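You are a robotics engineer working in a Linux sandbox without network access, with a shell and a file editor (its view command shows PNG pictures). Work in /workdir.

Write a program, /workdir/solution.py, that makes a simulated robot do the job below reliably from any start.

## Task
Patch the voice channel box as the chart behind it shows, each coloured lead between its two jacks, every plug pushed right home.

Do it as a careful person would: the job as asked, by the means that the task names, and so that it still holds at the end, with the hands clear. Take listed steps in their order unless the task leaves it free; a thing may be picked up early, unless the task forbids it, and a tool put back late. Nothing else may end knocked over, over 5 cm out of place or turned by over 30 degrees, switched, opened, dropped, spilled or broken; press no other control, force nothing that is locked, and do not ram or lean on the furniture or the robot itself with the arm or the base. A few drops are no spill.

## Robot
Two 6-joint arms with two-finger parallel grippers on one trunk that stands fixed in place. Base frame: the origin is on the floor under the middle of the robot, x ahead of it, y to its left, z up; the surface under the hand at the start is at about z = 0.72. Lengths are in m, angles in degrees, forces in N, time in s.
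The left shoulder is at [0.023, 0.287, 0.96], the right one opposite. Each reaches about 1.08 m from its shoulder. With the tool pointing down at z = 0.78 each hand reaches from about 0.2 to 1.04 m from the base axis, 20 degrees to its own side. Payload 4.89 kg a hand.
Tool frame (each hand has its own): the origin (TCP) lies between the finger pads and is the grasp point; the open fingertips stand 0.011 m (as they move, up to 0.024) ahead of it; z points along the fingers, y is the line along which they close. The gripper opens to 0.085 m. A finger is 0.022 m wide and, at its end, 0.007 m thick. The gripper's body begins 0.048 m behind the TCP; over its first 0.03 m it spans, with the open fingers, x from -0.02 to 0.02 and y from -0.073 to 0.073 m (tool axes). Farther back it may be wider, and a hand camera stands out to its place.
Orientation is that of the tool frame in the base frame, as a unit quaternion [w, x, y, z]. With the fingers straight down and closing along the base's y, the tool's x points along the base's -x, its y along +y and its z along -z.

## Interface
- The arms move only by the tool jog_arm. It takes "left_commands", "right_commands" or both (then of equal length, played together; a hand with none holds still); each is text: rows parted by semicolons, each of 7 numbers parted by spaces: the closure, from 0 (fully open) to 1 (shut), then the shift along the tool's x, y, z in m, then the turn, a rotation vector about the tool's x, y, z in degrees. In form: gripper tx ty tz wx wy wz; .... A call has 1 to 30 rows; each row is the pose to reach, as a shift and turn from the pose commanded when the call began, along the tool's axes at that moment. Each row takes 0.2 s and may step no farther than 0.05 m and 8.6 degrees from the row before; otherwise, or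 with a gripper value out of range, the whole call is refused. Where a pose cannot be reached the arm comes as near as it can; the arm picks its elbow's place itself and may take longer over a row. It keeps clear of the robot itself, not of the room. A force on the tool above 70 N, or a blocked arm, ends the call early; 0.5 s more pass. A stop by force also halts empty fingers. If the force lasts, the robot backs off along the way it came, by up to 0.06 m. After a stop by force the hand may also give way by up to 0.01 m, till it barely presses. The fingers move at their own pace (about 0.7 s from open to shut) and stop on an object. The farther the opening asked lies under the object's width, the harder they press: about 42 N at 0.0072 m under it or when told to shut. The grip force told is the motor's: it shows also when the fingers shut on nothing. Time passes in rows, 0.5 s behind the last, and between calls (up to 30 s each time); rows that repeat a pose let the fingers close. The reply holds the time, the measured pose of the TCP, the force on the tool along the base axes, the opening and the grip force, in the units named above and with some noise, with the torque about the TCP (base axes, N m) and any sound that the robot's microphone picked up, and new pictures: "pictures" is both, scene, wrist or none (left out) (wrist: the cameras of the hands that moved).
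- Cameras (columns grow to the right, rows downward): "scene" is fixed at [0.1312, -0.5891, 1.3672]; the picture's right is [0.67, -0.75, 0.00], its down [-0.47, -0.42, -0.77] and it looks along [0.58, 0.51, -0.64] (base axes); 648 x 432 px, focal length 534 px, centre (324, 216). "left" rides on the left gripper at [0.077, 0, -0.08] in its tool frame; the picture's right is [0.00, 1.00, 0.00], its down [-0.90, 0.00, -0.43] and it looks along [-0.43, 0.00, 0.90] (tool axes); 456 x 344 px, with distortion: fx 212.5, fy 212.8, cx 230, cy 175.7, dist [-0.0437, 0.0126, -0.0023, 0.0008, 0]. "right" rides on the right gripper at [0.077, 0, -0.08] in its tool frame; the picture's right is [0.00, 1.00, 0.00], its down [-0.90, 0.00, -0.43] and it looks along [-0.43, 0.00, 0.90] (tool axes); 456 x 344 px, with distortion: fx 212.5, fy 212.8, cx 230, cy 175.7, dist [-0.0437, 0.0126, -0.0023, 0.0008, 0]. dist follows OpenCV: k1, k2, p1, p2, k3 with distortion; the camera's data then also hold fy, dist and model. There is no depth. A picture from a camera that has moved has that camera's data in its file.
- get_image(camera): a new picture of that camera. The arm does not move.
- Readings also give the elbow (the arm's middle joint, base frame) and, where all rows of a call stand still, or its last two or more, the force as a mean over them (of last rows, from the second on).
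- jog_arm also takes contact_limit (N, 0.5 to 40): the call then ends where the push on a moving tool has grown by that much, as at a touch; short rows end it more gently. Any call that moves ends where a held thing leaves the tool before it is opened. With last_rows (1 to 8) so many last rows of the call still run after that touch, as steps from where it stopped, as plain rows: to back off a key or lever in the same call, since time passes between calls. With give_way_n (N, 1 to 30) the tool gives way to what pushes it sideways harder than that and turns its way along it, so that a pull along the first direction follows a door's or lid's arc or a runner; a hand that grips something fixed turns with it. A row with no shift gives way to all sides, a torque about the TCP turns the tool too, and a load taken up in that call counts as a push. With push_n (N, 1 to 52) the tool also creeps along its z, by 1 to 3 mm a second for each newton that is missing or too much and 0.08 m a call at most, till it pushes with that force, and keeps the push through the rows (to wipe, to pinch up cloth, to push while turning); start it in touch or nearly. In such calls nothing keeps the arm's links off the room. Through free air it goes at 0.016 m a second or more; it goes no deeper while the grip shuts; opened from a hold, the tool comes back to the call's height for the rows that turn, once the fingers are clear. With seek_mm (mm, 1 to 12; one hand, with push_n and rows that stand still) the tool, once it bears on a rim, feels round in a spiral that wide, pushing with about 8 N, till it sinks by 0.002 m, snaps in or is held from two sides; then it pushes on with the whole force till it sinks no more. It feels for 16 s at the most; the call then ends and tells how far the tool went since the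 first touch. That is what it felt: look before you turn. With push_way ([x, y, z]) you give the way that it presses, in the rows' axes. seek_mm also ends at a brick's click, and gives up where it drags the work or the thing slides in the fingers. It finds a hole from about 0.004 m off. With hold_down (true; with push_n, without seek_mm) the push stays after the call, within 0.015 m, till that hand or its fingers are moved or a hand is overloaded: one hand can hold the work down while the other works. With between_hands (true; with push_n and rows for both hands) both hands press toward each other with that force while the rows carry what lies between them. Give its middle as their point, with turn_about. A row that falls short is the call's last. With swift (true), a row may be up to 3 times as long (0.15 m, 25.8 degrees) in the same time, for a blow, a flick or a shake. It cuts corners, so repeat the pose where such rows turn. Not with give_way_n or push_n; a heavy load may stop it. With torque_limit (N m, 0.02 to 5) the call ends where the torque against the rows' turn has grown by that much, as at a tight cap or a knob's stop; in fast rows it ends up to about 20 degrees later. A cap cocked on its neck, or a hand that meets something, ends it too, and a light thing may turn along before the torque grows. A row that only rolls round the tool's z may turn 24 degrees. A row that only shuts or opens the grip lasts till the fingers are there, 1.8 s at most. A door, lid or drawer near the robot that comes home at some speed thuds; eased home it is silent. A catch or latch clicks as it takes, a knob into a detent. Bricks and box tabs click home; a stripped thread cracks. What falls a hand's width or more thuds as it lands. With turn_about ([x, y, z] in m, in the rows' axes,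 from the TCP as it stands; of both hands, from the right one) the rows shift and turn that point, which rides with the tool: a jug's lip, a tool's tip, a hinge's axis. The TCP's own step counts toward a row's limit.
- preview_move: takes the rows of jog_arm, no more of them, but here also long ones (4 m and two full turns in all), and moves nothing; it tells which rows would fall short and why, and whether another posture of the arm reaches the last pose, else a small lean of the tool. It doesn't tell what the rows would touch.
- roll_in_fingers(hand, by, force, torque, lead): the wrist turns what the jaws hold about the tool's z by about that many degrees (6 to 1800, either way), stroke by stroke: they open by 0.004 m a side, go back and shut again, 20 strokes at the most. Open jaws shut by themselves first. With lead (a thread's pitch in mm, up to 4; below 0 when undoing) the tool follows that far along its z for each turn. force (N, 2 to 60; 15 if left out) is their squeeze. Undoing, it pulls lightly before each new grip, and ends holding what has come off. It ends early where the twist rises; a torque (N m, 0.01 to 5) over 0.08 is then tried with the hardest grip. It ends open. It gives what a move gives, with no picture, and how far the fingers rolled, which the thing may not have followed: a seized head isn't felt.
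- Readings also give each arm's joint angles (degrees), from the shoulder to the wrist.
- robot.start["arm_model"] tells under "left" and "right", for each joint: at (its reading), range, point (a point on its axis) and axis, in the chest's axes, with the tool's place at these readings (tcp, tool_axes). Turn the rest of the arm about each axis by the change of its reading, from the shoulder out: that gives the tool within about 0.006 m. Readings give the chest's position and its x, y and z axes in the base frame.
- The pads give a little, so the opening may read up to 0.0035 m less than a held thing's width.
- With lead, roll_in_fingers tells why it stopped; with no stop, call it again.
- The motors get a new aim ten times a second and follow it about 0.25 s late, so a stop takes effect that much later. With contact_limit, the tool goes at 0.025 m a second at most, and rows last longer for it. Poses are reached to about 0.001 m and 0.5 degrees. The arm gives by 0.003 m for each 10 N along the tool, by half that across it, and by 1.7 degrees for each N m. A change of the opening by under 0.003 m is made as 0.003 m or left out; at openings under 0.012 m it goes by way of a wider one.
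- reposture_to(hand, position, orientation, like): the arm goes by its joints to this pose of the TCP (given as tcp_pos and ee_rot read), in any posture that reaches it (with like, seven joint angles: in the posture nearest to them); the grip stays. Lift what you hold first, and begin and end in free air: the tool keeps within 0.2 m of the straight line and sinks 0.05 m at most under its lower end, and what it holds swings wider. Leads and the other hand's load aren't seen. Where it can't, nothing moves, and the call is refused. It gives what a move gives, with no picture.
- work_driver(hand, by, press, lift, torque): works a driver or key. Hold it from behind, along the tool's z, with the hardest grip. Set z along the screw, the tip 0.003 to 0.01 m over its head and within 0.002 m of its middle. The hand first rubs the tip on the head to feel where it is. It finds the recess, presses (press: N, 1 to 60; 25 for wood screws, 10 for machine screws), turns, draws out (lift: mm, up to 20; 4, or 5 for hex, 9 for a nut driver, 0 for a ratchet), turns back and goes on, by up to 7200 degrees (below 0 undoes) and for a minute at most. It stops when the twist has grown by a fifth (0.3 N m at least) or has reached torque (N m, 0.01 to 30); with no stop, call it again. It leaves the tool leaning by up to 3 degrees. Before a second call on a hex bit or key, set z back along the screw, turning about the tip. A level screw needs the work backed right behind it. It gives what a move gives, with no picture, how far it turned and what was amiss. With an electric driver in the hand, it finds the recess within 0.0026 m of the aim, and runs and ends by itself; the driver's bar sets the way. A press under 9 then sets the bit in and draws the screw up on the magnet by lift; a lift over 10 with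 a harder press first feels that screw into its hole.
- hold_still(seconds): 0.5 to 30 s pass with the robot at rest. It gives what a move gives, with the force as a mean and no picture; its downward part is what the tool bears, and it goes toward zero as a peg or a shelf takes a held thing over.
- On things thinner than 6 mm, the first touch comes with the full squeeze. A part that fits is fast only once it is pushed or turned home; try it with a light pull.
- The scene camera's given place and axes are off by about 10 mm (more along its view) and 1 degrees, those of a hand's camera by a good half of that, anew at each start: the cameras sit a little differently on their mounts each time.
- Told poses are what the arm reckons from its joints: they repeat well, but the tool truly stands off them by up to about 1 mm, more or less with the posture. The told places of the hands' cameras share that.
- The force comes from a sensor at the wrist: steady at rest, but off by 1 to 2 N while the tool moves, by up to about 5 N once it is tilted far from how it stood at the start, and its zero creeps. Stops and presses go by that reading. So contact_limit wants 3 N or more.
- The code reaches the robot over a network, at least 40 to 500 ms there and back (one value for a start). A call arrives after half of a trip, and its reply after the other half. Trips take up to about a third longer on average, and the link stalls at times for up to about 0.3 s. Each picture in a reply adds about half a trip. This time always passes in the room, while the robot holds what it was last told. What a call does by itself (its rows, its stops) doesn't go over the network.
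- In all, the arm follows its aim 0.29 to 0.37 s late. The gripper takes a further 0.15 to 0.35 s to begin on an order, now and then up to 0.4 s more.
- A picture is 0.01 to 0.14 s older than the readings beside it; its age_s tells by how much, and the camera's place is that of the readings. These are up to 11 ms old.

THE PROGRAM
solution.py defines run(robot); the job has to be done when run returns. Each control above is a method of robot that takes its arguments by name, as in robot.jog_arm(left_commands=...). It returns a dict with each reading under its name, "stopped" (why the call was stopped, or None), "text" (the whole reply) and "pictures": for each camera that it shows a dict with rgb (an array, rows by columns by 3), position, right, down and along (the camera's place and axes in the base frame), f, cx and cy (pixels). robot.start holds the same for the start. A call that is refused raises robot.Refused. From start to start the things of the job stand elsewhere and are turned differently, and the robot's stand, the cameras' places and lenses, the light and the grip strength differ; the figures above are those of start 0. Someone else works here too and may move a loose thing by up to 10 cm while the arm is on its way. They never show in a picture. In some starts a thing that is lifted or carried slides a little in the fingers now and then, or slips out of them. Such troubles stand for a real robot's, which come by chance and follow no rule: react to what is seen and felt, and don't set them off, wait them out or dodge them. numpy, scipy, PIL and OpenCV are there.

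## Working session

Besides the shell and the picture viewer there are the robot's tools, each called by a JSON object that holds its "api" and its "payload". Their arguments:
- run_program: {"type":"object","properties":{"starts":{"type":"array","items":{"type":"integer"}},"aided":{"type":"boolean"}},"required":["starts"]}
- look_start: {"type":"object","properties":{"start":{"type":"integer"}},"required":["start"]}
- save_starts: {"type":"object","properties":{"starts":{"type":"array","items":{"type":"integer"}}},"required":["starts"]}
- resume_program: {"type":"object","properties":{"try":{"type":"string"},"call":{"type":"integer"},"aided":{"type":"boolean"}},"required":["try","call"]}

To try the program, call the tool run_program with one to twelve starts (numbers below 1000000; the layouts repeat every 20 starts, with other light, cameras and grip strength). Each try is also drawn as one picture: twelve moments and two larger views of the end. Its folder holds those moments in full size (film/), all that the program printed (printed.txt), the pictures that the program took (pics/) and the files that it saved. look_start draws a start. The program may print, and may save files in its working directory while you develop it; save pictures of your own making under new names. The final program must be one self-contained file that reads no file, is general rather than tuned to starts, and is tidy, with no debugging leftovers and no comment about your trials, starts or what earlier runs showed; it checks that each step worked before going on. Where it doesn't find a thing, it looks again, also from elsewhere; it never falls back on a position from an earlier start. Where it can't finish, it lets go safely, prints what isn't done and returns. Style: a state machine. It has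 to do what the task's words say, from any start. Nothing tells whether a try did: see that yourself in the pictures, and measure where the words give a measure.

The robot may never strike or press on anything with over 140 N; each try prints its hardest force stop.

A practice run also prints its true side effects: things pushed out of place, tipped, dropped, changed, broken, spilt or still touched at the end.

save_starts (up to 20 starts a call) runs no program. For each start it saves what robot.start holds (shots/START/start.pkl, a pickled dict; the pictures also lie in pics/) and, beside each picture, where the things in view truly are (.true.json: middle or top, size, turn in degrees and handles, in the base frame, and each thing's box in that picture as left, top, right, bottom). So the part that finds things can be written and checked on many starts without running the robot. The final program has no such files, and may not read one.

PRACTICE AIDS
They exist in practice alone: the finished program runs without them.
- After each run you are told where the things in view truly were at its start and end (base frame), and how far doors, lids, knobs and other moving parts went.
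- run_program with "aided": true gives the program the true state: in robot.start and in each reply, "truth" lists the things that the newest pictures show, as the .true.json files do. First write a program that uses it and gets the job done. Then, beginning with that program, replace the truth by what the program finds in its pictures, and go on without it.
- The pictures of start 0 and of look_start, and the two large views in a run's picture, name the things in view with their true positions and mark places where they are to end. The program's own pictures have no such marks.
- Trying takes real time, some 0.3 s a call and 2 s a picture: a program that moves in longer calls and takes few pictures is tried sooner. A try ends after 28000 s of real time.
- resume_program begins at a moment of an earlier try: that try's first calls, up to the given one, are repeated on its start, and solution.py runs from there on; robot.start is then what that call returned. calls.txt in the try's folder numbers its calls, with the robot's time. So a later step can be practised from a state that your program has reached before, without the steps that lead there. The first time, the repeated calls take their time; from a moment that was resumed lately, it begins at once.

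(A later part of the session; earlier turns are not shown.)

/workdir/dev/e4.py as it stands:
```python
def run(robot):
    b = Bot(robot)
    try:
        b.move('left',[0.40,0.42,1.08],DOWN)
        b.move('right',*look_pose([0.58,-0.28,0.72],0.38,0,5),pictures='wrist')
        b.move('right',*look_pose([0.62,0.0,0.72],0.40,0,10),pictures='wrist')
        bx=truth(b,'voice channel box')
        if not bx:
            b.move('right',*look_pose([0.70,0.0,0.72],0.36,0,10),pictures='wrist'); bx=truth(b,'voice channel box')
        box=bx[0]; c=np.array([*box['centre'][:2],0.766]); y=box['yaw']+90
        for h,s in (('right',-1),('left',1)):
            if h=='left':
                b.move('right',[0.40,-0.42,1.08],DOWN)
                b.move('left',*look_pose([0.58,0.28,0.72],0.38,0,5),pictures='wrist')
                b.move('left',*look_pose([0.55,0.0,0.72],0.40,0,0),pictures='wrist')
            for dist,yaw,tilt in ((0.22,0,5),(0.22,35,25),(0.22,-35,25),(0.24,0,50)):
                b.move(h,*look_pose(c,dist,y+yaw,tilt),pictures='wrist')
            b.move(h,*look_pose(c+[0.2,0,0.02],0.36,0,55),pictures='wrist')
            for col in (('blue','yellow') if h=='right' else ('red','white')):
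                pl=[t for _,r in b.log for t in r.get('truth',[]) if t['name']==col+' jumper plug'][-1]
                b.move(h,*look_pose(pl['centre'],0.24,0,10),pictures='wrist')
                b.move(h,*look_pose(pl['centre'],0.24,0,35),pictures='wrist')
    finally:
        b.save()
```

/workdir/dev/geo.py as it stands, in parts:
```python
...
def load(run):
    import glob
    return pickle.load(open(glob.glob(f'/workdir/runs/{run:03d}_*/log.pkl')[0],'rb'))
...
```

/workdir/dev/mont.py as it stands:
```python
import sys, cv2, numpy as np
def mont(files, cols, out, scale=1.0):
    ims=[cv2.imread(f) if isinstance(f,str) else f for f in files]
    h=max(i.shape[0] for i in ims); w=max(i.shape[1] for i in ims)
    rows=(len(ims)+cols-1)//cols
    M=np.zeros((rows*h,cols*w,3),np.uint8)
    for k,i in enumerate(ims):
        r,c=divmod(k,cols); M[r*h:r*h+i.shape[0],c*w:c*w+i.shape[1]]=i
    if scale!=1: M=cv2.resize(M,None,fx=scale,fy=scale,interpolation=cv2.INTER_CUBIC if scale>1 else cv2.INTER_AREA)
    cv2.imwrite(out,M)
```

View /workdir/dev/z.png

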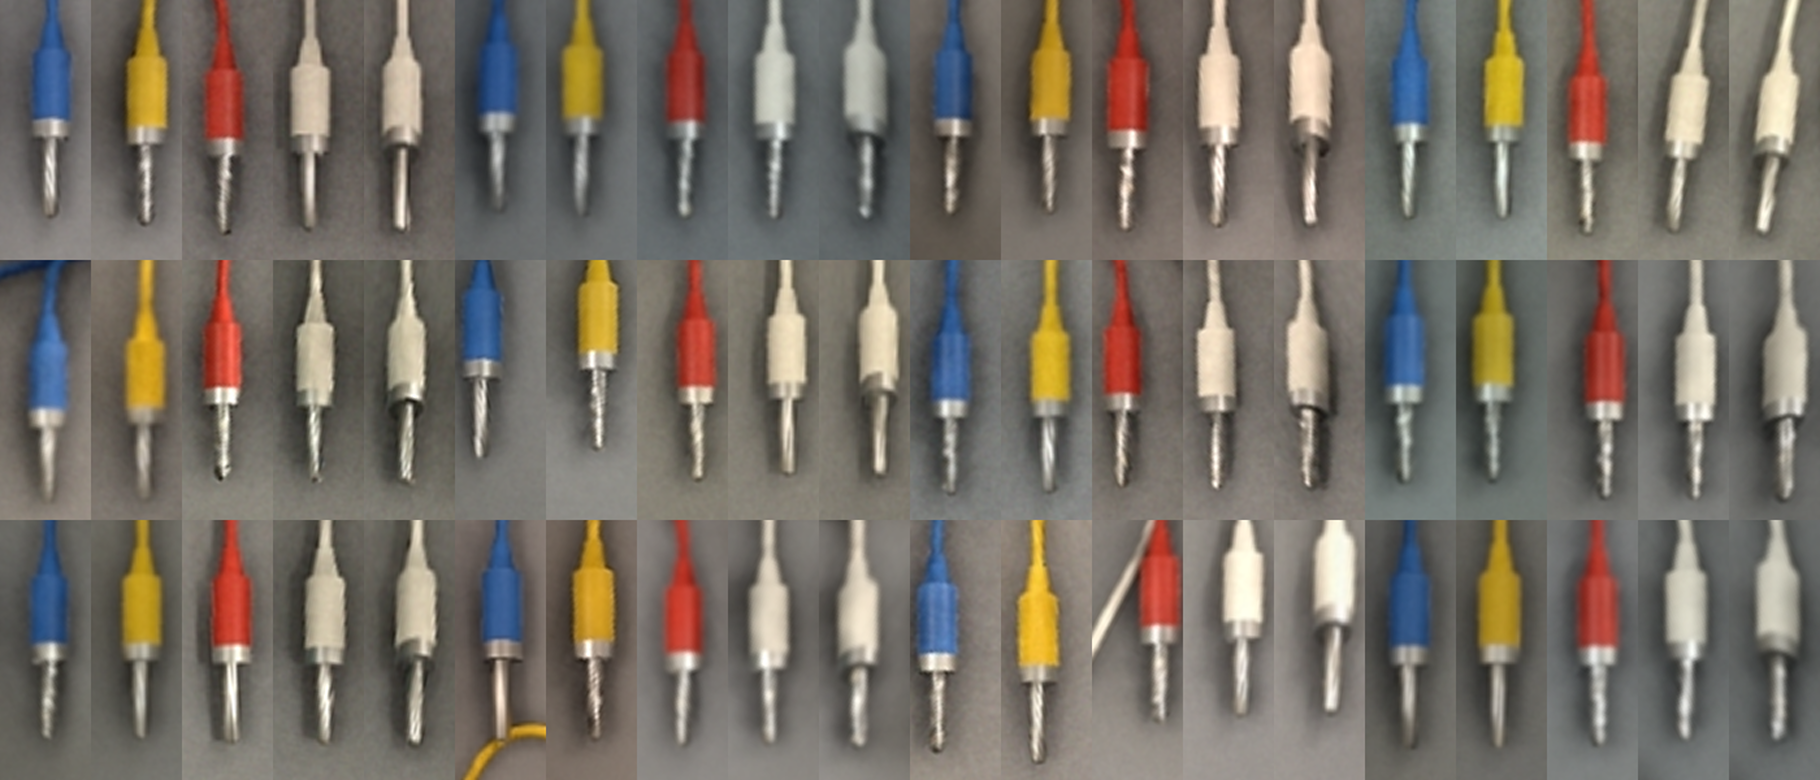

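View /workdir/dev/z2.png

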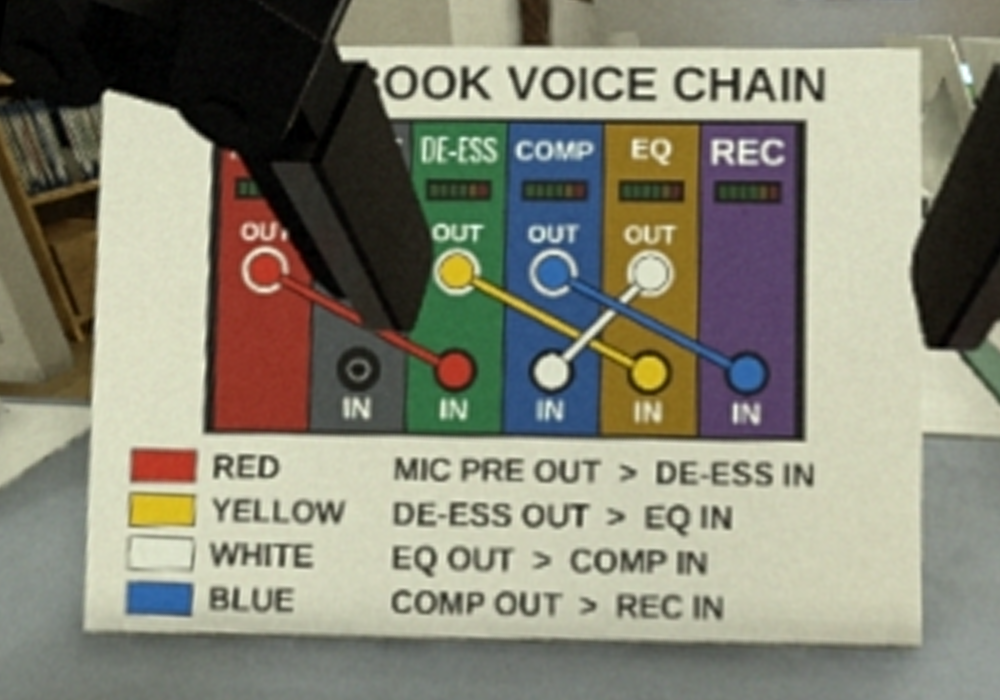

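```bash
mkdir -p /workdir/dev/src && cd /workdir/dev/src && cat > 10_head.py <<'E'
"""Patches the voice channel box as its chart shows.

The hand cameras are calibrated on the box's panel, the wiring is read from the chart, and the
leads are patched one by one.  A plug is taken from the table with the hand slanted along it, so
that a quarter turn of the wrist points the pin down with the hand in front of the jack.  A plug
that cannot be taken like that is first carried to a free spot in front of the box.
"""
import itertools
from dataclasses import dataclass

import cv2
import numpy as np
from scipy import ndimage
from scipy.optimize import least_squares, minimize
from scipy.spatial import cKDTree
from scipy.spatial.transform import Rotation

HANDS = ("left", "right")
SIDE = {"left": 1.0, "right": -1.0}
UP = np.array([0.0, 0.0, 1.0])
TABLE_Z = 0.72

# The box and its panel: u runs to the right, v toward the front edge.
PANEL_HEIGHT = 0.046
BOX_HALF = np.array([0.140, 0.070])
MODULE_WIDTH = 0.041
MODULE_HALF_LENGTH = 0.066
RING_RADIUS = 0.0096
ROW_V = {"OUT": -0.003, "IN": 0.039}
MODULES = ("MIC PRE", "GATE", "DE-ESS", "COMP", "EQ", "REC")
MODULE_RGB = np.array([(1.55, 0.60, 0.55), (0.78, 0.78, 0.78), (0.45, 0.98, 0.62),
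                       (0.50, 0.80, 1.30), (1.50, 1.15, 0.45), (1.00, 0.75, 1.20)])
RING_RGB = {"OUT": np.full(3, 2.0), "IN": np.full(3, 0.4)}
JACKS = [("OUT", column) for column in range(5)] + [("IN", column) for column in range(1, 6)]

# The chart: a leaning sheet with an enlarged drawing of the panel.
CHART_SLOPE = 62.0
CHART_SCALE = 1.178
CHART_DRAWING_UP = 0.179
CHART_HALF_WIDTH = 0.21
CHART_LENGTH = 0.30

# A plug, measured along its axis from the barrel's middle toward the tip.
COLOURS = ("red", "yellow", "white", "blue")
PLUG_RADIUS = 0.0065
BARREL_HALF = 0.013
SHOULDER = 0.019
TIP = 0.049
TAIL = -0.024
CORD_LENGTH = 0.30


def unit(vector):
    vector = np.asarray(vector, float)
    return vector / np.linalg.norm(vector, axis=-1, keepdims=True)


def heading(degrees):
    """Level unit vector, turned from straight ahead to the left."""
    angle = np.radians(degrees)
    return np.array([np.cos(angle), np.sin(angle), 0.0])


def bearing(vector):
    return float(np.degrees(np.arctan2(vector[1], vector[0])))


def wrapped(degrees):
    return (degrees + 180.0) % 360.0 - 180.0


def flat_distance(a, b):
    return np.linalg.norm((np.asarray(a) - np.asarray(b))[..., :2], axis=-1)


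def segment_distance(points, start, end):
    run = end - start
    share = np.clip((points - start) @ run / max(run @ run, 1e-12), 0.0, 1.0)
    return np.linalg.norm(points - start - share[..., None] * run, axis=-1)


E
cat > 20_view.py <<'E'
# ---------------------------------------------------------------- pictures

class View:
    """A picture with its camera.  mount is the camera's shift and turn from its told place."""

    def __init__(self, picture, mount):
        self.picture = picture
        self.rgb = np.asarray(picture["rgb"], np.float32)
        self.focal = np.array([picture["f"], picture.get("fy", picture["f"])], float)
        self.centre = np.array([picture["cx"], picture["cy"]], float)
        self.dist = np.array(picture.get("dist", np.zeros(5)), float)
        left, _, right = np.linalg.svd(np.stack([picture[k] for k in ("right", "down", "along")], 1))
        self.told_axes = left @ right
        self.told_place = np.array(picture["position"], float)
        self.set_mount(mount)
        self.cache = {}

    def set_mount(self, mount):
        self.place = self.told_place + self.told_axes @ mount[:3]
        self.axes = self.told_axes @ Rotation.from_rotvec(mount[3:]).as_matrix()

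    def project(self, points):
        local = (np.asarray(points) - self.place) @ self.axes
        depth = np.maximum(local[..., 2], 1e-3)
        x, y = np.clip(local[..., 0] / depth, -2, 2), np.clip(local[..., 1] / depth, -2, 2)
        k1, k2, p1, p2, k3 = self.dist
        r = x * x + y * y
        gain = 1 + r * (k1 + r * (k2 + r * k3))
        bent = np.stack([x * gain + 2 * p1 * x * y + p2 * (r + 2 * x * x),
                         y * gain + p1 * (r + 2 * y * y) + 2 * p2 * x * y], -1)
        return np.where(local[..., 2:] > 0.01, bent * self.focal + self.centre, -1e3)

    def sees(self, points, margin=2):
        pixels = self.project(points)
        return np.all((pixels >= margin) & (pixels < np.array(self.rgb.shape[1::-1]) - margin), -1)

    def sample(self, image, points):
        """The image's values where a grid of points appears; zero outside the picture."""
        pixels = self.project(points).astype(np.float32)
        grid = pixels.reshape(-1, pixels.shape[-2], 2)
        return cv2.remap(image, grid, None, cv2.INTER_LINEAR).reshape(pixels.shape[:-1] + image.shape[2:])

    def table_colour(self):
        if "table" not in self.cache:
            x, y = np.mgrid[0.30:0.85:0.005, -0.45:0.45:0.005]
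            points = np.stack([x, y, np.full_like(x, TABLE_Z)], -1)
            seen = self.sample(self.rgb, points)[self.sees(points)]
            if len(seen) < 200:
                seen = self.rgb.reshape(-1, 3)
            top = seen.max(1)
            grey = seen[(top - seen.min(1) < 0.25 * top) & (top > 55)]
            self.cache["table"] = np.median(grey, 0) if len(grey) > 20 else np.full(3, 110.0, np.float32)
        return self.cache["table"]

    def balanced(self):
        """The picture in units of the table's grey."""
        if "balanced" not in self.cache:
            self.cache["balanced"] = self.rgb / self.table_colour()
        return self.cache["balanced"]

    def likeness(self, colour):
        """About 1 where the picture shows a lead of this colour, about 0 elsewhere."""
        if colour not in self.cache:
            self.cache[colour] = colour_likeness(self.balanced(), colour)
        return self.cache[colour]


def colour_likeness(rgb, colour):
    r, g, b = rgb[..., 0], rgb[..., 1], rgb[..., 2]
    top = rgb.max(-1) + 0.15
    if colour == "red":
        value = (r - np.maximum(g, b) - np.abs(g - b)) / top / 0.55
    elif colour == "yellow":
        value = (np.minimum(r, g) - b - np.maximum(np.abs(r - 1.15 * g) - 0.2 * g, 0)) / top / 0.58
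    elif colour == "blue":
        value = (b - r - 2 * np.maximum(r - g, 0) - 2 * np.maximum(g - 0.8 * b, 0)) / top / 0.57
    else:
        value = (rgb.min(-1) - 0.5 * (rgb.max(-1) - rgb.min(-1)) - 0.85) / 0.75
    return np.clip(value, 0.0, 1.2).astype(np.float32)


E
cat > 30_panel.py <<'E'
# ---------------------------------------------------------------- the panel and the chart

def module_u(column):
    return (column - 2.5) * MODULE_WIDTH


@dataclass
class Panel:
    """The box's panel, or its drawing on the chart.  yaw is the way that its back edge lies."""
    middle: np.ndarray
    yaw: float
    slope: float = 0.0
    scale: float = 1.0

    def axes(self):
        slope = np.radians(self.slope)
        return np.array([heading(self.yaw - 90), -heading(self.yaw) * np.cos(slope) - UP * np.sin(slope)])

    def point(self, uv):
        return self.middle + np.asarray(uv) @ self.axes() * self.scale

    def jack(self, jack):
        return self.point([module_u(jack[1]), ROW_V[jack[0]]])

    def moved(self, change):
        return Panel(self.middle + change[:3], self.yaw + np.degrees(change[3]), self.slope, self.scale)

    def gap_to(self, other):
        corners = np.array([[-1, -1], [-1, 1], [1, -1], [1, 1]]) * BOX_HALF
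        return flat_distance(self.point(corners), other.point(corners)).max()


def panel_edges():
    """Points on the panel's edges: their place, their normal and the change of colour along it."""
    dark = np.full(3, 0.45)
    edges = []
    for row, column in JACKS:
        for angle in np.arange(0, 360, 18):
            normal = heading(angle)[:2]
            edges.append(([module_u(column), ROW_V[row]] + normal * RING_RADIUS, normal,
                          MODULE_RGB[column] - RING_RGB[row]))
    for column, colour in enumerate(MODULE_RGB):
        for shift, sign in itertools.product((-0.011, -0.007, 0.007, 0.011), (-1, 1)):
            u = module_u(column) + shift
            edges.append(([u, sign * MODULE_HALF_LENGTH], [0, sign], dark - colour))
            edges.append(([u, -0.037 + sign * 0.0047], [0, sign], colour - dark))
    for column, change in enumerate(np.diff(MODULE_RGB, axis=0)):
        for v in np.arange(-0.042, 0.061, 0.006):
            edges.append(([module_u(column + 0.5), v], [1, 0], change - change.mean()))
    places, normals, changes = (np.array(part, float) for part in zip(*edges))
    return places, normals, unit(changes)


EDGE_UV, EDGE_NORMAL, EDGE_CHANGE = panel_edges()


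def pattern(rgb):
    """Hue and brightness, scaled so that they count alike in matching."""
    total = rgb.sum(-1) + 0.6
    return np.stack([(rgb[..., 0] - rgb[..., 1]) / total, (rgb[..., 2] - rgb[..., 1]) / total,
                     0.04 * np.minimum(total, 6.0)], -1).astype(np.float32)


def uv_grid(half_u, half_v, step):
    u = np.arange(-round(half_u / step), round(half_u / step) + 1) * step
    v = np.arange(-round(half_v / step), round(half_v / step) + 1) * step
    return np.stack(np.meshgrid(u, v), -1)


def panel_colours(uv):
    """What the bare panel shows at these places."""
    u, v = uv[..., 0], uv[..., 1]
    column = np.clip(np.floor(u / MODULE_WIDTH + 3), 0, 5).astype(int)
    rgb = MODULE_RGB[column]
    rgb[(np.abs(u - module_u(column)) < 0.014) & (np.abs(v + 0.037) < 0.0047)] = 0.45
    for row, jack_column in JACKS:
        radius = np.hypot(u - module_u(jack_column), v - ROW_V[row])
        rgb[radius < RING_RADIUS] = RING_RGB[row]
        rgb[radius < 0.0036] = 0.4
    rgb[(np.abs(u) > 3 * MODULE_WIDTH) | (np.abs(v) > MODULE_HALF_LENGTH)] = 0.5
    return rgb


def match_panel(view, guesses, reach_u, reach_v):
    """Slides the panel's pattern over the plane of each guess and returns the best fit."""
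    step = 0.003
    template = pattern(cv2.GaussianBlur(panel_colours(uv_grid(0.129, 0.072, step)), (0, 0), 0.7))
    image = pattern(cv2.GaussianBlur(view.balanced(), (0, 0), 0.8))
    grid = uv_grid(0.129 + reach_u, 0.072 + reach_v, step)
    half = np.array(template.shape[:2]) // 2
    best, best_score = None, -1.0
    for guess in guesses:
        seen = view.sample(image, guess.point(grid))
        seen[::2, ::2] += 0.02
        scores = cv2.matchTemplate(seen, template, cv2.TM_CCOEFF_NORMED)
        at = np.unravel_index(np.argmax(scores), scores.shape)
        if scores[at] > best_score:
            best_score = scores[at]
            best = Panel(guess.point(grid[tuple(at + half)]), guess.yaw, guess.slope, guess.scale)
    return best


def trace_edges(view, panel, reach):
    """Looks for each edge within reach; returns those found, their rays and their sharpness."""
    offsets = np.linspace(-1, 1, 33) * (reach + 0.002)
    step = offsets[1] - offsets[0]
    points = panel.point(EDGE_UV[:, None] + EDGE_NORMAL[:, None] * offsets[:, None])
    profile = np.einsum("eoc,ec->eo", view.sample(view.balanced(), points), EDGE_CHANGE)
    rise = ndimage.gaussian_filter1d(profile, max(0.0006 / step, 1.0), axis=1, order=1, mode="nearest")
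    peak = np.argmax(rise, 1)
    inner = np.clip(peak, 1, len(offsets) - 2)
    before, top, after = (rise[np.arange(len(peak)), inner + k] for k in (-1, 0, 1))
    found = offsets[inner] + step * 0.5 * (before - after) / np.minimum(before - 2 * top + after, -1e-9)
    good = (view.sees(points).all(1) & (np.abs(offsets[peak]) <= reach) & (top / step > 45)).nonzero()[0]
    hits = panel.point(EDGE_UV[good] + EDGE_NORMAL[good] * found[good, None])
    pixels_per_metre = np.linalg.norm(view.project(points[good, 17]) - view.project(points[good, 16]), axis=1) / step
    return good, (hits - view.place) @ view.axes, np.minimum(pixels_per_metre, 1500.0)


def edge_errors(view, panel, traced):
    """How far the traced edges lie from those of this panel, in about pixels."""
    good, rays, pixels_per_metre = traced
    axes = panel.axes()
    normal = np.cross(*axes)
    rays = rays @ view.axes.T
    hits = view.place + rays * ((panel.middle - view.place) @ normal / (rays @ normal))[:, None]
    uv = (hits - panel.middle) @ axes.T / panel.scale
    return np.sum((uv - EDGE_UV[good]) * EDGE_NORMAL[good], 1) * pixels_per_metre


def fit_panel(view, panel, reaches=(0.006, 0.004, 0.002, 0.0015)):
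    """Draws a panel onto the edges in the picture; returns it and the share of edges that agree."""
    errors = np.zeros(0)
    for reach in reaches:
        traced = trace_edges(view, panel, reach)
        if len(traced[0]) < 30:
            return panel, 0.0
        fit = least_squares(lambda c: np.r_[edge_errors(view, panel.moved(c), traced), 100 * c[2]],
                            np.zeros(4), loss="cauchy", f_scale=250 * reach, x_scale=[1e-3, 1e-3, 1e-3, 1e-2])
        panel, errors = panel.moved(fit.x), fit.fun[:-1]
    return panel, np.count_nonzero(np.abs(errors) < 0.6) / len(EDGE_UV)


def find_box(view, near=None):
    """The box's panel in this picture, or None."""
    if near is not None:
        panel, share = fit_panel(view, near, (0.003, 0.002, 0.0015))
        if share > 0.4:
            return panel
    middle = np.array([0.68, 0.0, TABLE_Z + PANEL_HEIGHT])
    guess = match_panel(view, [Panel(middle, yaw) for yaw in range(-60, 61, 4)], 0.36, 0.30)
    panel, share = fit_panel(view, guess)
    return panel if share > 0.4 else None


def calibrate(views, panels):
    """The camera's mount and the panel's place from several views of it, or None if they clash."""
    mount = np.zeros(6)
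    traces = [trace_edges(view, panel, 0.0015) for view, panel in zip(views, panels)]
    panel = panels[0]

    def errors(change):
        for view in views:
            view.set_mount(change[:6])
        return np.concatenate([edge_errors(view, panel.moved(change[6:]), traced)
                               for view, traced in zip(views, traces)])

    for loss, scale in (("soft_l1", 2.0), ("cauchy", 0.3)):
        fit = least_squares(lambda c: np.r_[errors(c), 30 * c[:3], 15 * c[3:6]], np.r_[mount, np.zeros(4)],
                            loss=loss, f_scale=scale, x_scale=1e-3)
        mount, panel = fit.x[:6], panel.moved(fit.x[6:])
    errors(np.r_[mount, np.zeros(4)])
    worst = max(np.median(np.abs(edge_errors(view, panel, traced))) for view, traced in zip(views, traces))
    return (mount, panel) if worst < 0.7 and np.linalg.norm(mount[:3]) < 0.03 else None


def find_chart(view, box):
    """The drawing on the chart behind the box, or None."""
    height = TABLE_Z + CHART_DRAWING_UP * np.sin(np.radians(CHART_SLOPE))
    guesses = [Panel(np.array([box.middle[0] + back, box.middle[1], height]), yaw, CHART_SLOPE, CHART_SCALE)
               for back in np.arange(0.12, 0.42, 0.015) for yaw in range(-20, 21, 5)]
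    chart, share = fit_panel(view, match_panel(view, guesses, 0.21, 0.012))
    return chart if share > 0.35 else None


def read_wiring(view, chart):
    """The two jacks of each colour as the chart marks them, or None if some are hidden."""
    margin = np.array([[u, v] for u in (-0.145, 0.145) for v in np.linspace(-0.06, 0.06, 9)])
    paper = np.percentile(view.sample(view.rgb, chart.point(margin)), 75, axis=0)
    wiring = {colour: [] for colour in COLOURS}
    for jack in JACKS:
        spots = chart.point(uv_grid(0.001, 0.001, 0.001) + [module_u(jack[1]), ROW_V[jack[0]]])
        rgb = view.sample(view.rgb, spots).mean((0, 1)) / paper * 1.7
        scores = {colour: colour_likeness(rgb, colour) for colour in COLOURS}
        colour = max(scores, key=scores.get)
        if scores[colour] > 0.55:
            wiring[colour].append(jack)
    return wiring if all(len(jacks) == 2 for jacks in wiring.values()) else None


E
cd ..; cat > lib.py <<'E'
import glob,pickle,re,json,time,os
_src=''.join(open(f).read() for f in sorted(glob.glob('/workdir/dev/src/[0-9]*.py')))
open('/workdir/dev/_built.py','w').write(_src)
from _built import *
from mont import mont
def loadall(run):
    out={}
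    for f in glob.glob(f'/workdir/runs/{run:03d}_*/log.pkl'):
        out[int(re.search(r'start(\d+)',f).group(1))]=pickle.load(open(f,'rb'))
    return dict(sorted(out.items()))
np.set_printoptions(precision=4,suppress=True,linewidth=200)
E
cat > t1.py <<'E'
from lib import *
D=loadall(5); CAL={}
for s,(st,log) in D.items():
    box=[x for t,r in log for x in r.get('truth',[]) if x['name']=='voice channel box'][0]
    ch=[x for t,r in log for x in r.get('truth',[]) if 'chain chart' in x['name']][0]
    for h in HANDS:
        pics=[r['pictures'][h] for t,r in log if h in r.get('pictures',{})][-9:]
        t0=time.time()
        V=[View(p,np.zeros(6)) for p in pics[:4]]
        P=[find_box(v) for v in V]
        sh=[round(fit_panel(v,p,(0.0015,))[1],2) if p else None for v,p in zip(V,P)]
        ok=[(v,p) for v,p in zip(V,P) if p]
        r=calibrate(*zip(*ok))
        if r is None: print(s,h,sh,'FAIL'); continue
        m,p=r; CAL[s,h]=(m,p.middle,p.yaw)
        res=[np.median(abs(edge_errors(v,p,trace_edges(v,p,0.0015)))) for v in V]
        v=View(pics[4],m); c=find_chart(v,p)
        w=read_wiring(v,c) if c else None
        print(s,h,sh,np.round(m*1e3,1),np.round((p.middle-box['centre'])*1e3,1),round(p.yaw-90-box['yaw'],1),np.round(res,2),c and (np.round((c.middle-ch['centre'])*1e3),round(c.yaw-90-ch['yaw'],1),round(fit_panel(v,c,(0.0015,))[1],2)),w and ''.join(f'{j[0][0]}{j[1]}' for k in w.values() for j in k),round(time.time()-t0,1))
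pickle.dump(CAL,open('cal5.pkl','wb'))
E
python3 t1.py
```

```text
0 left [np.float64(0.72), np.float64(0.77), np.float64(0.78), np.float64(0.81)] [-1.7  5.4  3.3  9.  -3.4  4.9] [-0.4  0.8 23.1] -0.7 [0.34 0.23 0.21 0.26] (array([-12.,  -1.,  30.]), np.float64(-1.0), np.float64(0.74)) None 4.4
0 right [np.float64(0.76), np.float64(0.73), np.float64(0.85), np.float64(0.77)] [  1.7  -0.    6.8  10.1   7.5 -13.1] [-0.9  0.8 22.4] -0.4 [0.25 0.24 0.19 0.19] (array([-12.,  -0.,  29.]), np.float64(-0.6), np.float64(0.71)) None 5.1
1 left [np.float64(0.74), np.float64(0.75), np.float64(0.77), np.float64(0.75)] [ 4.   1.1  5.8 15.5 -8.   0.8] [-0.9  0.3 21.5] 0.1 [0.31 0.25 0.2  0.2 ] (array([-13.,   1.,  29.]), np.float64(0.3), np.float64(0.7)) O0I2O2I4O4I3O3I5 4.8
1 right [np.float64(0.74), np.float64(0.74), np.float64(0.82), np.float64(0.75)] [-1.  -0.9  5.9 13.  -2.1 -1.2] [-0.7  0.7 23.3] -0.2 [0.32 0.27 0.24 0.18] (array([-15.,   1.,  31.]), np.float64(0.0), np.float64(0.66)) O0I2O2I4O4I3O3I5 4.7
2 left [np.float64(0.72), np.float64(0.81), np.float64(0.81), np.float64(0.82)] [-3.5  0.3 12.9  7.2 -2.   0.1] [-1.5  0.3 22.4] -0.2 [0.38 0.24 0.2  0.28] (array([-11.,  -0.,  29.]), np.float64(0.3), np.float64(0.74)) O0I2O2I4O4I3O3I5 5.0
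2 right [np.float64(0.72), np.float64(0.78), np.float64(0.86), np.float64(0.81)] [-0.  -1.   0.1  8.6  5.1 -7.4] [-0.7  1.  22.8] -0.1 [0.28 0.25 0.2  0.16] (array([-12.,   1.,  30.]), np.float64(0.5), np.float64(0.72)) None 4.3
4 left [np.float64(0.78), np.float64(0.84), np.float64(0.85), np.float64(0.84)] [ 2.1  6.7 -3.2  4.1 -1.  -0. ] [-0.4  0.3 22.5] -0.1 [0.23 0.27 0.27 0.2 ] (array([-13.,  -1.,  30.]), np.float64(-0.9), np.float64(0.62)) O0I2O2I4O4I3O3I5 5.0
4 right [np.float64(0.78), np.float64(0.78), np.float64(0.87), np.float64(0.81)] [ -0.1   0.3  -0.9   7.3   5.5 -10.1] [-0.9  0.7 22. ] 0.0 [0.36 0.23 0.2  0.19] (array([-13.,  -1.,  29.]), np.float64(-0.3), np.float64(0.65)) O0I2O2I4O4I3O3I5 3.8
5 left [np.float64(0.82), np.float64(0.89), np.float64(0.77), np.float64(0.8)] [ 0.3  0.5 -6.6 -0.  -5.4 -7.3] [-1.2  0.5 21.2] 0.1 [0.33 0.2  0.2  0.23] (array([-13.,  -1.,  28.]), np.float64(0.6), np.float64(0.74)) None 3.7
5 right [np.float64(0.83), np.float64(0.89), np.float64(0.83), np.float64(0.84)] [ 3.2  7.3 -1.3 -2.1 -3.7  3.2] [-0.9 -0.2 22.9] -0.4 [0.39 0.28 0.31 0.21] (array([-13.,  -2.,  30.]), np.float64(-0.3), np.float64(0.62)) None 3.8
6 left [np.float64(0.73), np.float64(0.68), np.float64(0.83), np.float64(0.76)] [ 5.7  2.2 -3.5 15.4 -1.7 11.5] [-0.  -0.4 23.1] -0.7 [0.24 0.25 0.19 0.16] (array([-12.,  -1.,  31.]), np.float64(-0.1), np.float64(0.71)) None 3.7
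6 right [np.float64(0.79), np.float64(0.77), np.float64(0.82), np.float64(0.79)] [ -5.8 -10.3   5.5   4.5   2.7  -1.7] [-0.2 -0.  22.3] -0.6 [0.33 0.27 0.24 0.19] (array([-12.,  -1.,  29.]), np.float64(-0.2), np.float64(0.74)) O0I2O2I4O4I3O3I5 4.2
7 left [np.float64(0.84), np.float64(0.85), np.float64(0.82), np.float64(0.81)] [ -4.    0.4  -4.5  -0.5 -10.1  10.6] [-0.3 -0.6 22.5] 0.4 [0.26 0.21 0.2  0.18] (array([-13.,  -1.,  31.]), np.float64(0.7), np.float64(0.71)) O0I2O2I4O4I3O3I5 3.8
7 right [np.float64(0.79), np.float64(0.84), np.float64(0.79), np.float64(0.81)] [ 1.   6.4 -0.6  2.1 -1.6 -6.7] [ 0.6 -0.5 22.9] 0.5 [0.27 0.28 0.24 0.19] (array([-13.,  -0.,  31.]), np.float64(0.8), np.float64(0.69)) O0I2O2I4O4I3O3I5 4.7
9 left [np.float64(0.79), np.float64(0.79), np.float64(0.83), np.float64(0.78)] [ 7.3  3.5  6.2  6.5 -0.9 -3.6] [-0.8 -0.1 22.4] -0.8 [0.26 0.25 0.18 0.23] (array([-11.,  -3.,  29.]), np.float64(-0.3), np.float64(0.62)) O0I2O2I4O4I3O3I5 4.9
9 right [np.float64(0.76), np.float64(0.85), np.float64(0.83), np.float64(0.8)] [-2.2  1.6  7.5  5.2 -5.8 -1.1] [ 0.1 -1.4 22.2] -0.7 [0.3  0.25 0.21 0.19] (array([-10.,  -4.,  30.]), np.float64(-0.0), np.float64(0.61)) O0I2O2I4O4I3O3I5 4.8
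15 left [np.float64(0.7), np.float64(0.68), np.float64(0.76), np.float64(0.76)] [ 1.1  5.4  6.8 21.2  3.9  6.7] [-0.4  0.5 23.1] -0.7 [0.26 0.22 0.22 0.19] (array([-12.,  -2.,  30.]), np.float64(0.3), np.float64(0.75)) None 4.6
15 right [np.float64(0.83), np.float64(0.86), np.float64(0.82), np.float64(0.84)] [ 3.7 -0.2 -0.2  0.2 -7.3  4.6] [-0.7  0.6 22.5] -0.6 [0.33 0.24 0.19 0.19] (array([-13.,  -1.,  30.]), np.float64(0.5), np.float64(0.71)) None 3.5
16 left [np.float64(0.78), np.float64(0.87), np.float64(0.87), np.float64(0.81)] [ 0.5  4.4 -3.6 10.4 -1.1 -3.5] [-1.4  1.1 21.7] -0.2 [0.34 0.3  0.24 0.17] (array([-13.,   2.,  29.]), np.float64(0.5), np.float64(0.63)) None 4.6
16 right [np.float64(0.82), np.float64(0.75), np.float64(0.69), np.float64(0.79)] [ 2.3 -0.2 11.4 10.4 -7.4 -2. ] [-1.9  0.3 22.9] -0.2 [0.25 0.21 0.22 0.25] (array([-13.,   1.,  30.]), np.float64(0.3), np.float64(0.73)) O0I2O2I4O4I3O3I5 4.4
17 left [np.float64(0.77), np.float64(0.74), np.float64(0.88), np.float64(0.79)] [ 1.6 -7.6  0.5 13.   7.2 -6.6] [-0.8  0.  23.5] -0.0 [0.2  0.25 0.21 0.19] (array([-13.,  -1.,  31.]), np.float64(1.1), np.float64(0.71)) O0I2O2I4O4I3O3I5 4.0
17 right [np.float64(0.76), np.float64(0.8), np.float64(0.79), np.float64(0.83)] [-3.8  6.3 10.8  1.2 -4.5  6.3] [-0.2  0.  22.7] -0.2 [0.29 0.27 0.23 0.21] (array([-12.,  -1.,  30.]), np.float64(0.6), np.float64(0.79)) O0I2O2I4O4I3O3I5 4.1
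19 left [np.float64(0.77), np.float64(0.83), np.float64(0.83), np.float64(0.81)] [ 3.8  1.3  7.9 11.3 -3.3 -0.4] [-0.6  0.3 23.2] 0.4 [0.31 0.28 0.24 0.26] (array([-13.,  -0.,  30.]), np.float64(-0.5), np.float64(0.54)) None 4.2
19 right [np.float64(0.7), np.float64(0.8), np.float64(0.7), np.float64(0.73)] [  2.9   0.1  16.4   4.8 -14.7  -0.1] [-1.3 -0.3 22.4] 0.1 [0.39 0.22 0.23 0.23] (array([-13.,  -1.,  29.]), np.float64(-0.8), np.float64(0.62)) None 3.6
```

```bash
cd /workdir/dev; cat > t2.py <<'E'
from lib import *
D=loadall(5); CAL=pickle.load(open('cal5.pkl','rb'))
N=len(EDGE_UV); ring=np.arange(N)<200
cls=np.array([0]*100+[1]*100+[2+(k%2)*2+((k//2)%2) for k in range(96)]+[6]*(N-296))
M=[];E=[[] for _ in range(N)];B=[];RES=[]
for (s,h),(m,mid,yaw) in CAL.items():
    st,log=D[s]
    box=[x for t,r in log for x in r.get('truth',[]) if x['name']=='voice channel box'][0]
    pics=[r['pictures'][h] for t,r in log if h in r.get('pictures',{})][-9:-5]
    V=[View(p,m) for p in pics]; P=Panel(mid,yaw)
    T=[trace_edges(v,P,0.0015) for v in V]
    def err(c,all=False):
        out=[]
        for k,(v,t) in enumerate(zip(V,T)):
            v.set_mount(c[:6]); e=edge_errors(v,P.moved(c[6:10]),t)
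            g=t[0]; e=e-np.where(cls[g]==0,c[10],0)-np.where(cls[g]==1,c[11],0)
            out.append(e if all else e[ring[g]])
        return out
    f=least_squares(lambda c:np.concatenate(err(c)),np.r_[m,np.zeros(6)],loss='cauchy',f_scale=0.3,x_scale=[1e-3]*10+[1,1])
    M.append(f.x); RES.append(np.median(abs(f.fun))); B.append(mid+f.x[6:9]-box['centre'])
    for e,t in zip(err(f.x,True),T):
        for g,ee,k in zip(t[0],e,t[2]): E[g].append(ee/k*1e3)
M=np.array(M); print('mount mean',M[:,:6].mean(0)*1e3,'sd',M[:,:6].std(0)*1e3,'bias px',M[:,10:].mean(0),M[:,10:].std(0)); print('res',np.mean(RES),'box',np.mean(B,0)*1e3,np.std(B,0)*1e3)
med=np.array([np.median(e) if e else np.nan for e in E]); sd=np.array([np.median(abs(e-np.median(e))) if e else np.nan for e in E])
for c in range(2,7): print(c,EDGE_UV[cls==c][0],EDGE_NORMAL[cls==c][0],np.nanmedian(med[cls==c]),np.nanstd(med[cls==c]),np.nanmedian(sd[cls==c]),np.mean([len(E[i]) for i in np.nonzero(cls==c)[0]]))
print(np.nanmedian(med[296:].reshape(5,-1),1))
for j in range(10):
    n=EDGE_NORMAL[j*20:j*20+20]; print(JACKS[j],np.linalg.lstsq(np.c_[n,np.ones(20)],med[j*20:j*20+20],rcond=None)[0],np.median(sd[j*20:j*20+20]),np.mean([len(e) for e in E[j*20:j*20+20]]))
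E
python3 t2.py
```

```text
mount mean [ 0.1528  0.0856  3.1234  1.0684  0.6528 -0.6207] sd [3.1655 4.0599 5.9314 6.1731 5.8625 6.5574] bias px [ 0.0427 -0.0907] [0.0589 0.0629]
res 0.09392884157576743 box [-0.9008  0.2242 22.858 ] [0.5424 0.5715 0.4973]
2 [-0.1135 -0.066 ] [ 0. -1.] 0.789216077163382 0.06892116738021734 0.20622806041005473 75.66666666666667
3 [-0.1135  0.066 ] [0. 1.] -0.9490152558304412 0.03538225893378446 0.09506936217437703 89.45833333333333
4 [-0.1135 -0.0417] [ 0. -1.] 0.9541727813705461 0.047420133150335136 0.1514027925238575 92.75
5 [-0.1135 -0.0323] [0. 1.] -1.0384386652370174 0.04057212257106988 0.14606625729209763 94.79166666666667
6 [-0.082 -0.042] [1. 0.] -0.06815102737029247 0.41677656066090185 0.1177731950707493 95.75555555555556
[-0.5468  0.5678  0.3382 -0.0682 -0.353 ]
('OUT', 0) [-0.0684 -0.0066 -0.0123] 0.10238404465249691 94.95
('OUT', 1) [0.026  0.0007 0.0116] 0.0953227696522361 96.0
('OUT', 2) [0.0206 0.0027 0.0091] 0.08965893802876851 96.0
('OUT', 3) [0.0181 0.016  0.0122] 0.09911562958114775 96.0
('OUT', 4) [ 0.0229  0.0149 -0.0105] 0.09136876470879239 96.0
('IN', 1) [nan nan nan] nan 82.5
('IN', 2) [ 0.0021 -0.0223 -0.0265] 0.08798623468260638 83.5
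('IN', 3) [ 0.0011 -0.0011 -0.0189] 0.07916146790543102 84.45
('IN', 4) [ 0.0066 -0.0111 -0.0077] 0.08799815198858076 92.1
('IN', 5) [-0.0336 -0.0647  0.0095] 0.09864079967415154 82.05
```

```bash
cd /workdir/dev; sed -i 's/ROW_V = {"OUT": -0.003, "IN": 0.039}/ROW_V = {"OUT": -0.002, "IN": 0.040}/' src/10_head.py
cat > t2.py <<'E'
from lib import *
D=loadall(5); CAL=pickle.load(open('cal5.pkl','rb'))
M=[]
for (s,h),(m,mid,yaw) in CAL.items():
    st,log=D[s]
    pics=[r['pictures'][h] for t,r in log if h in r.get('pictures',{})][-9:-5]
    V=[View(p,m) for p in pics]; P=Panel(mid+[0.001,0,0],yaw)
    T=[trace_edges(v,P,0.0015) for v in V]
    def err(c):
        out=[]
        for k,(v,t) in enumerate(zip(V,T)):
            r=t[1]/t[1][:,2:]; r=r*[1+c[10],1+c[10],1]+[c[11],c[12],0]
            v.set_mount(c[:6]); e=edge_errors(v,P.moved(c[6:10]),(t[0],r,t[2]))
            out.append(e[t[0]<200])
        return np.concatenate(out)
    f=least_squares(err,np.r_[m,np.zeros(7)],loss='cauchy',f_scale=0.3,x_scale=1e-3)
    M.append(f.x); print(s,h,pics[0]['f'],pics[0]['cx'],np.round(f.x[[2,10,11,12]]*1e3,1),round(np.median(abs(f.fun)),3), round(mid[2]+f.x[8],4))
E
python3 t2.py
```

```text
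0 left 212.5 230.0 [ 5.9 12.7  4.9 12.6] 0.114 0.7664
0 right 212.5 230.0 [8.  6.2 3.6 6.4] 0.091 0.7656
1 left 212.5 230.0 [6.9 7.2 3.4 9.5] 0.127 0.765
1 right 212.5 230.0 [  2.3 -14.6   3.1  -0.1] 0.156 0.7668
2 left 212.5 230.0 [  5.9 -30.    0.8  -8. ] 0.096 0.766
2 right 212.5 230.0 [0.9 4.6 2.5 8.2] 0.074 0.7661
4 left 212.5 230.0 [-1.9  7.3  3.4  1. ] 0.105 0.7655
4 right 212.5 230.0 [ -5.6 -18.    2.6  -3.3] 0.108 0.7656
5 left 212.5 230.0 [-8.2 -5.5  0.7  2.6] 0.095 0.7646
5 right 212.5 230.0 [ 7.5 41.9  5.6 13.8] 0.197 0.7661
6 left 212.5 230.0 [-4.  -0.8  2.  -0.2] 0.078 0.7662
6 right 212.5 230.0 [6.6 6.5 4.8 5.4] 0.083 0.7657
7 left 212.5 230.0 [-2.4  9.5  0.   8.2] 0.079 0.7657
7 right 212.5 230.0 [ 2.  12.9  4.1  6.6] 0.113 0.7661
9 left 212.5 230.0 [ 5.8 -1.6  0.3  2.6] 0.105 0.7655
9 right 212.5 230.0 [7.3 0.5 1.5 5.5] 0.123 0.7656
15 left 212.5 230.0 [ 8.9 10.7  0.4  5.4] 0.093 0.7663
15 right 212.5 230.0 [ 1.6 10.   4.1 12.5] 0.108 0.7662
16 left 212.5 230.0 [-5.3 -6.2  4.   1.7] 0.149 0.7652
16 right 212.5 230.0 [  8.9 -11.4  -0.3  -2.6] 0.087 0.7659
17 left 212.5 230.0 [ -1.7 -10.3   4.   -7.9] 0.098 0.7665
17 right 212.5 230.0 [  7.5 -13.1   1.1  -6.8] 0.106 0.7659
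19 left 212.5 230.0 [9.6 9.3 3.9 6.9] 0.159 0.7664
19 right 212.5 230.0 [17.5  8.1  0.5 11.5] 0.147 0.7661
```

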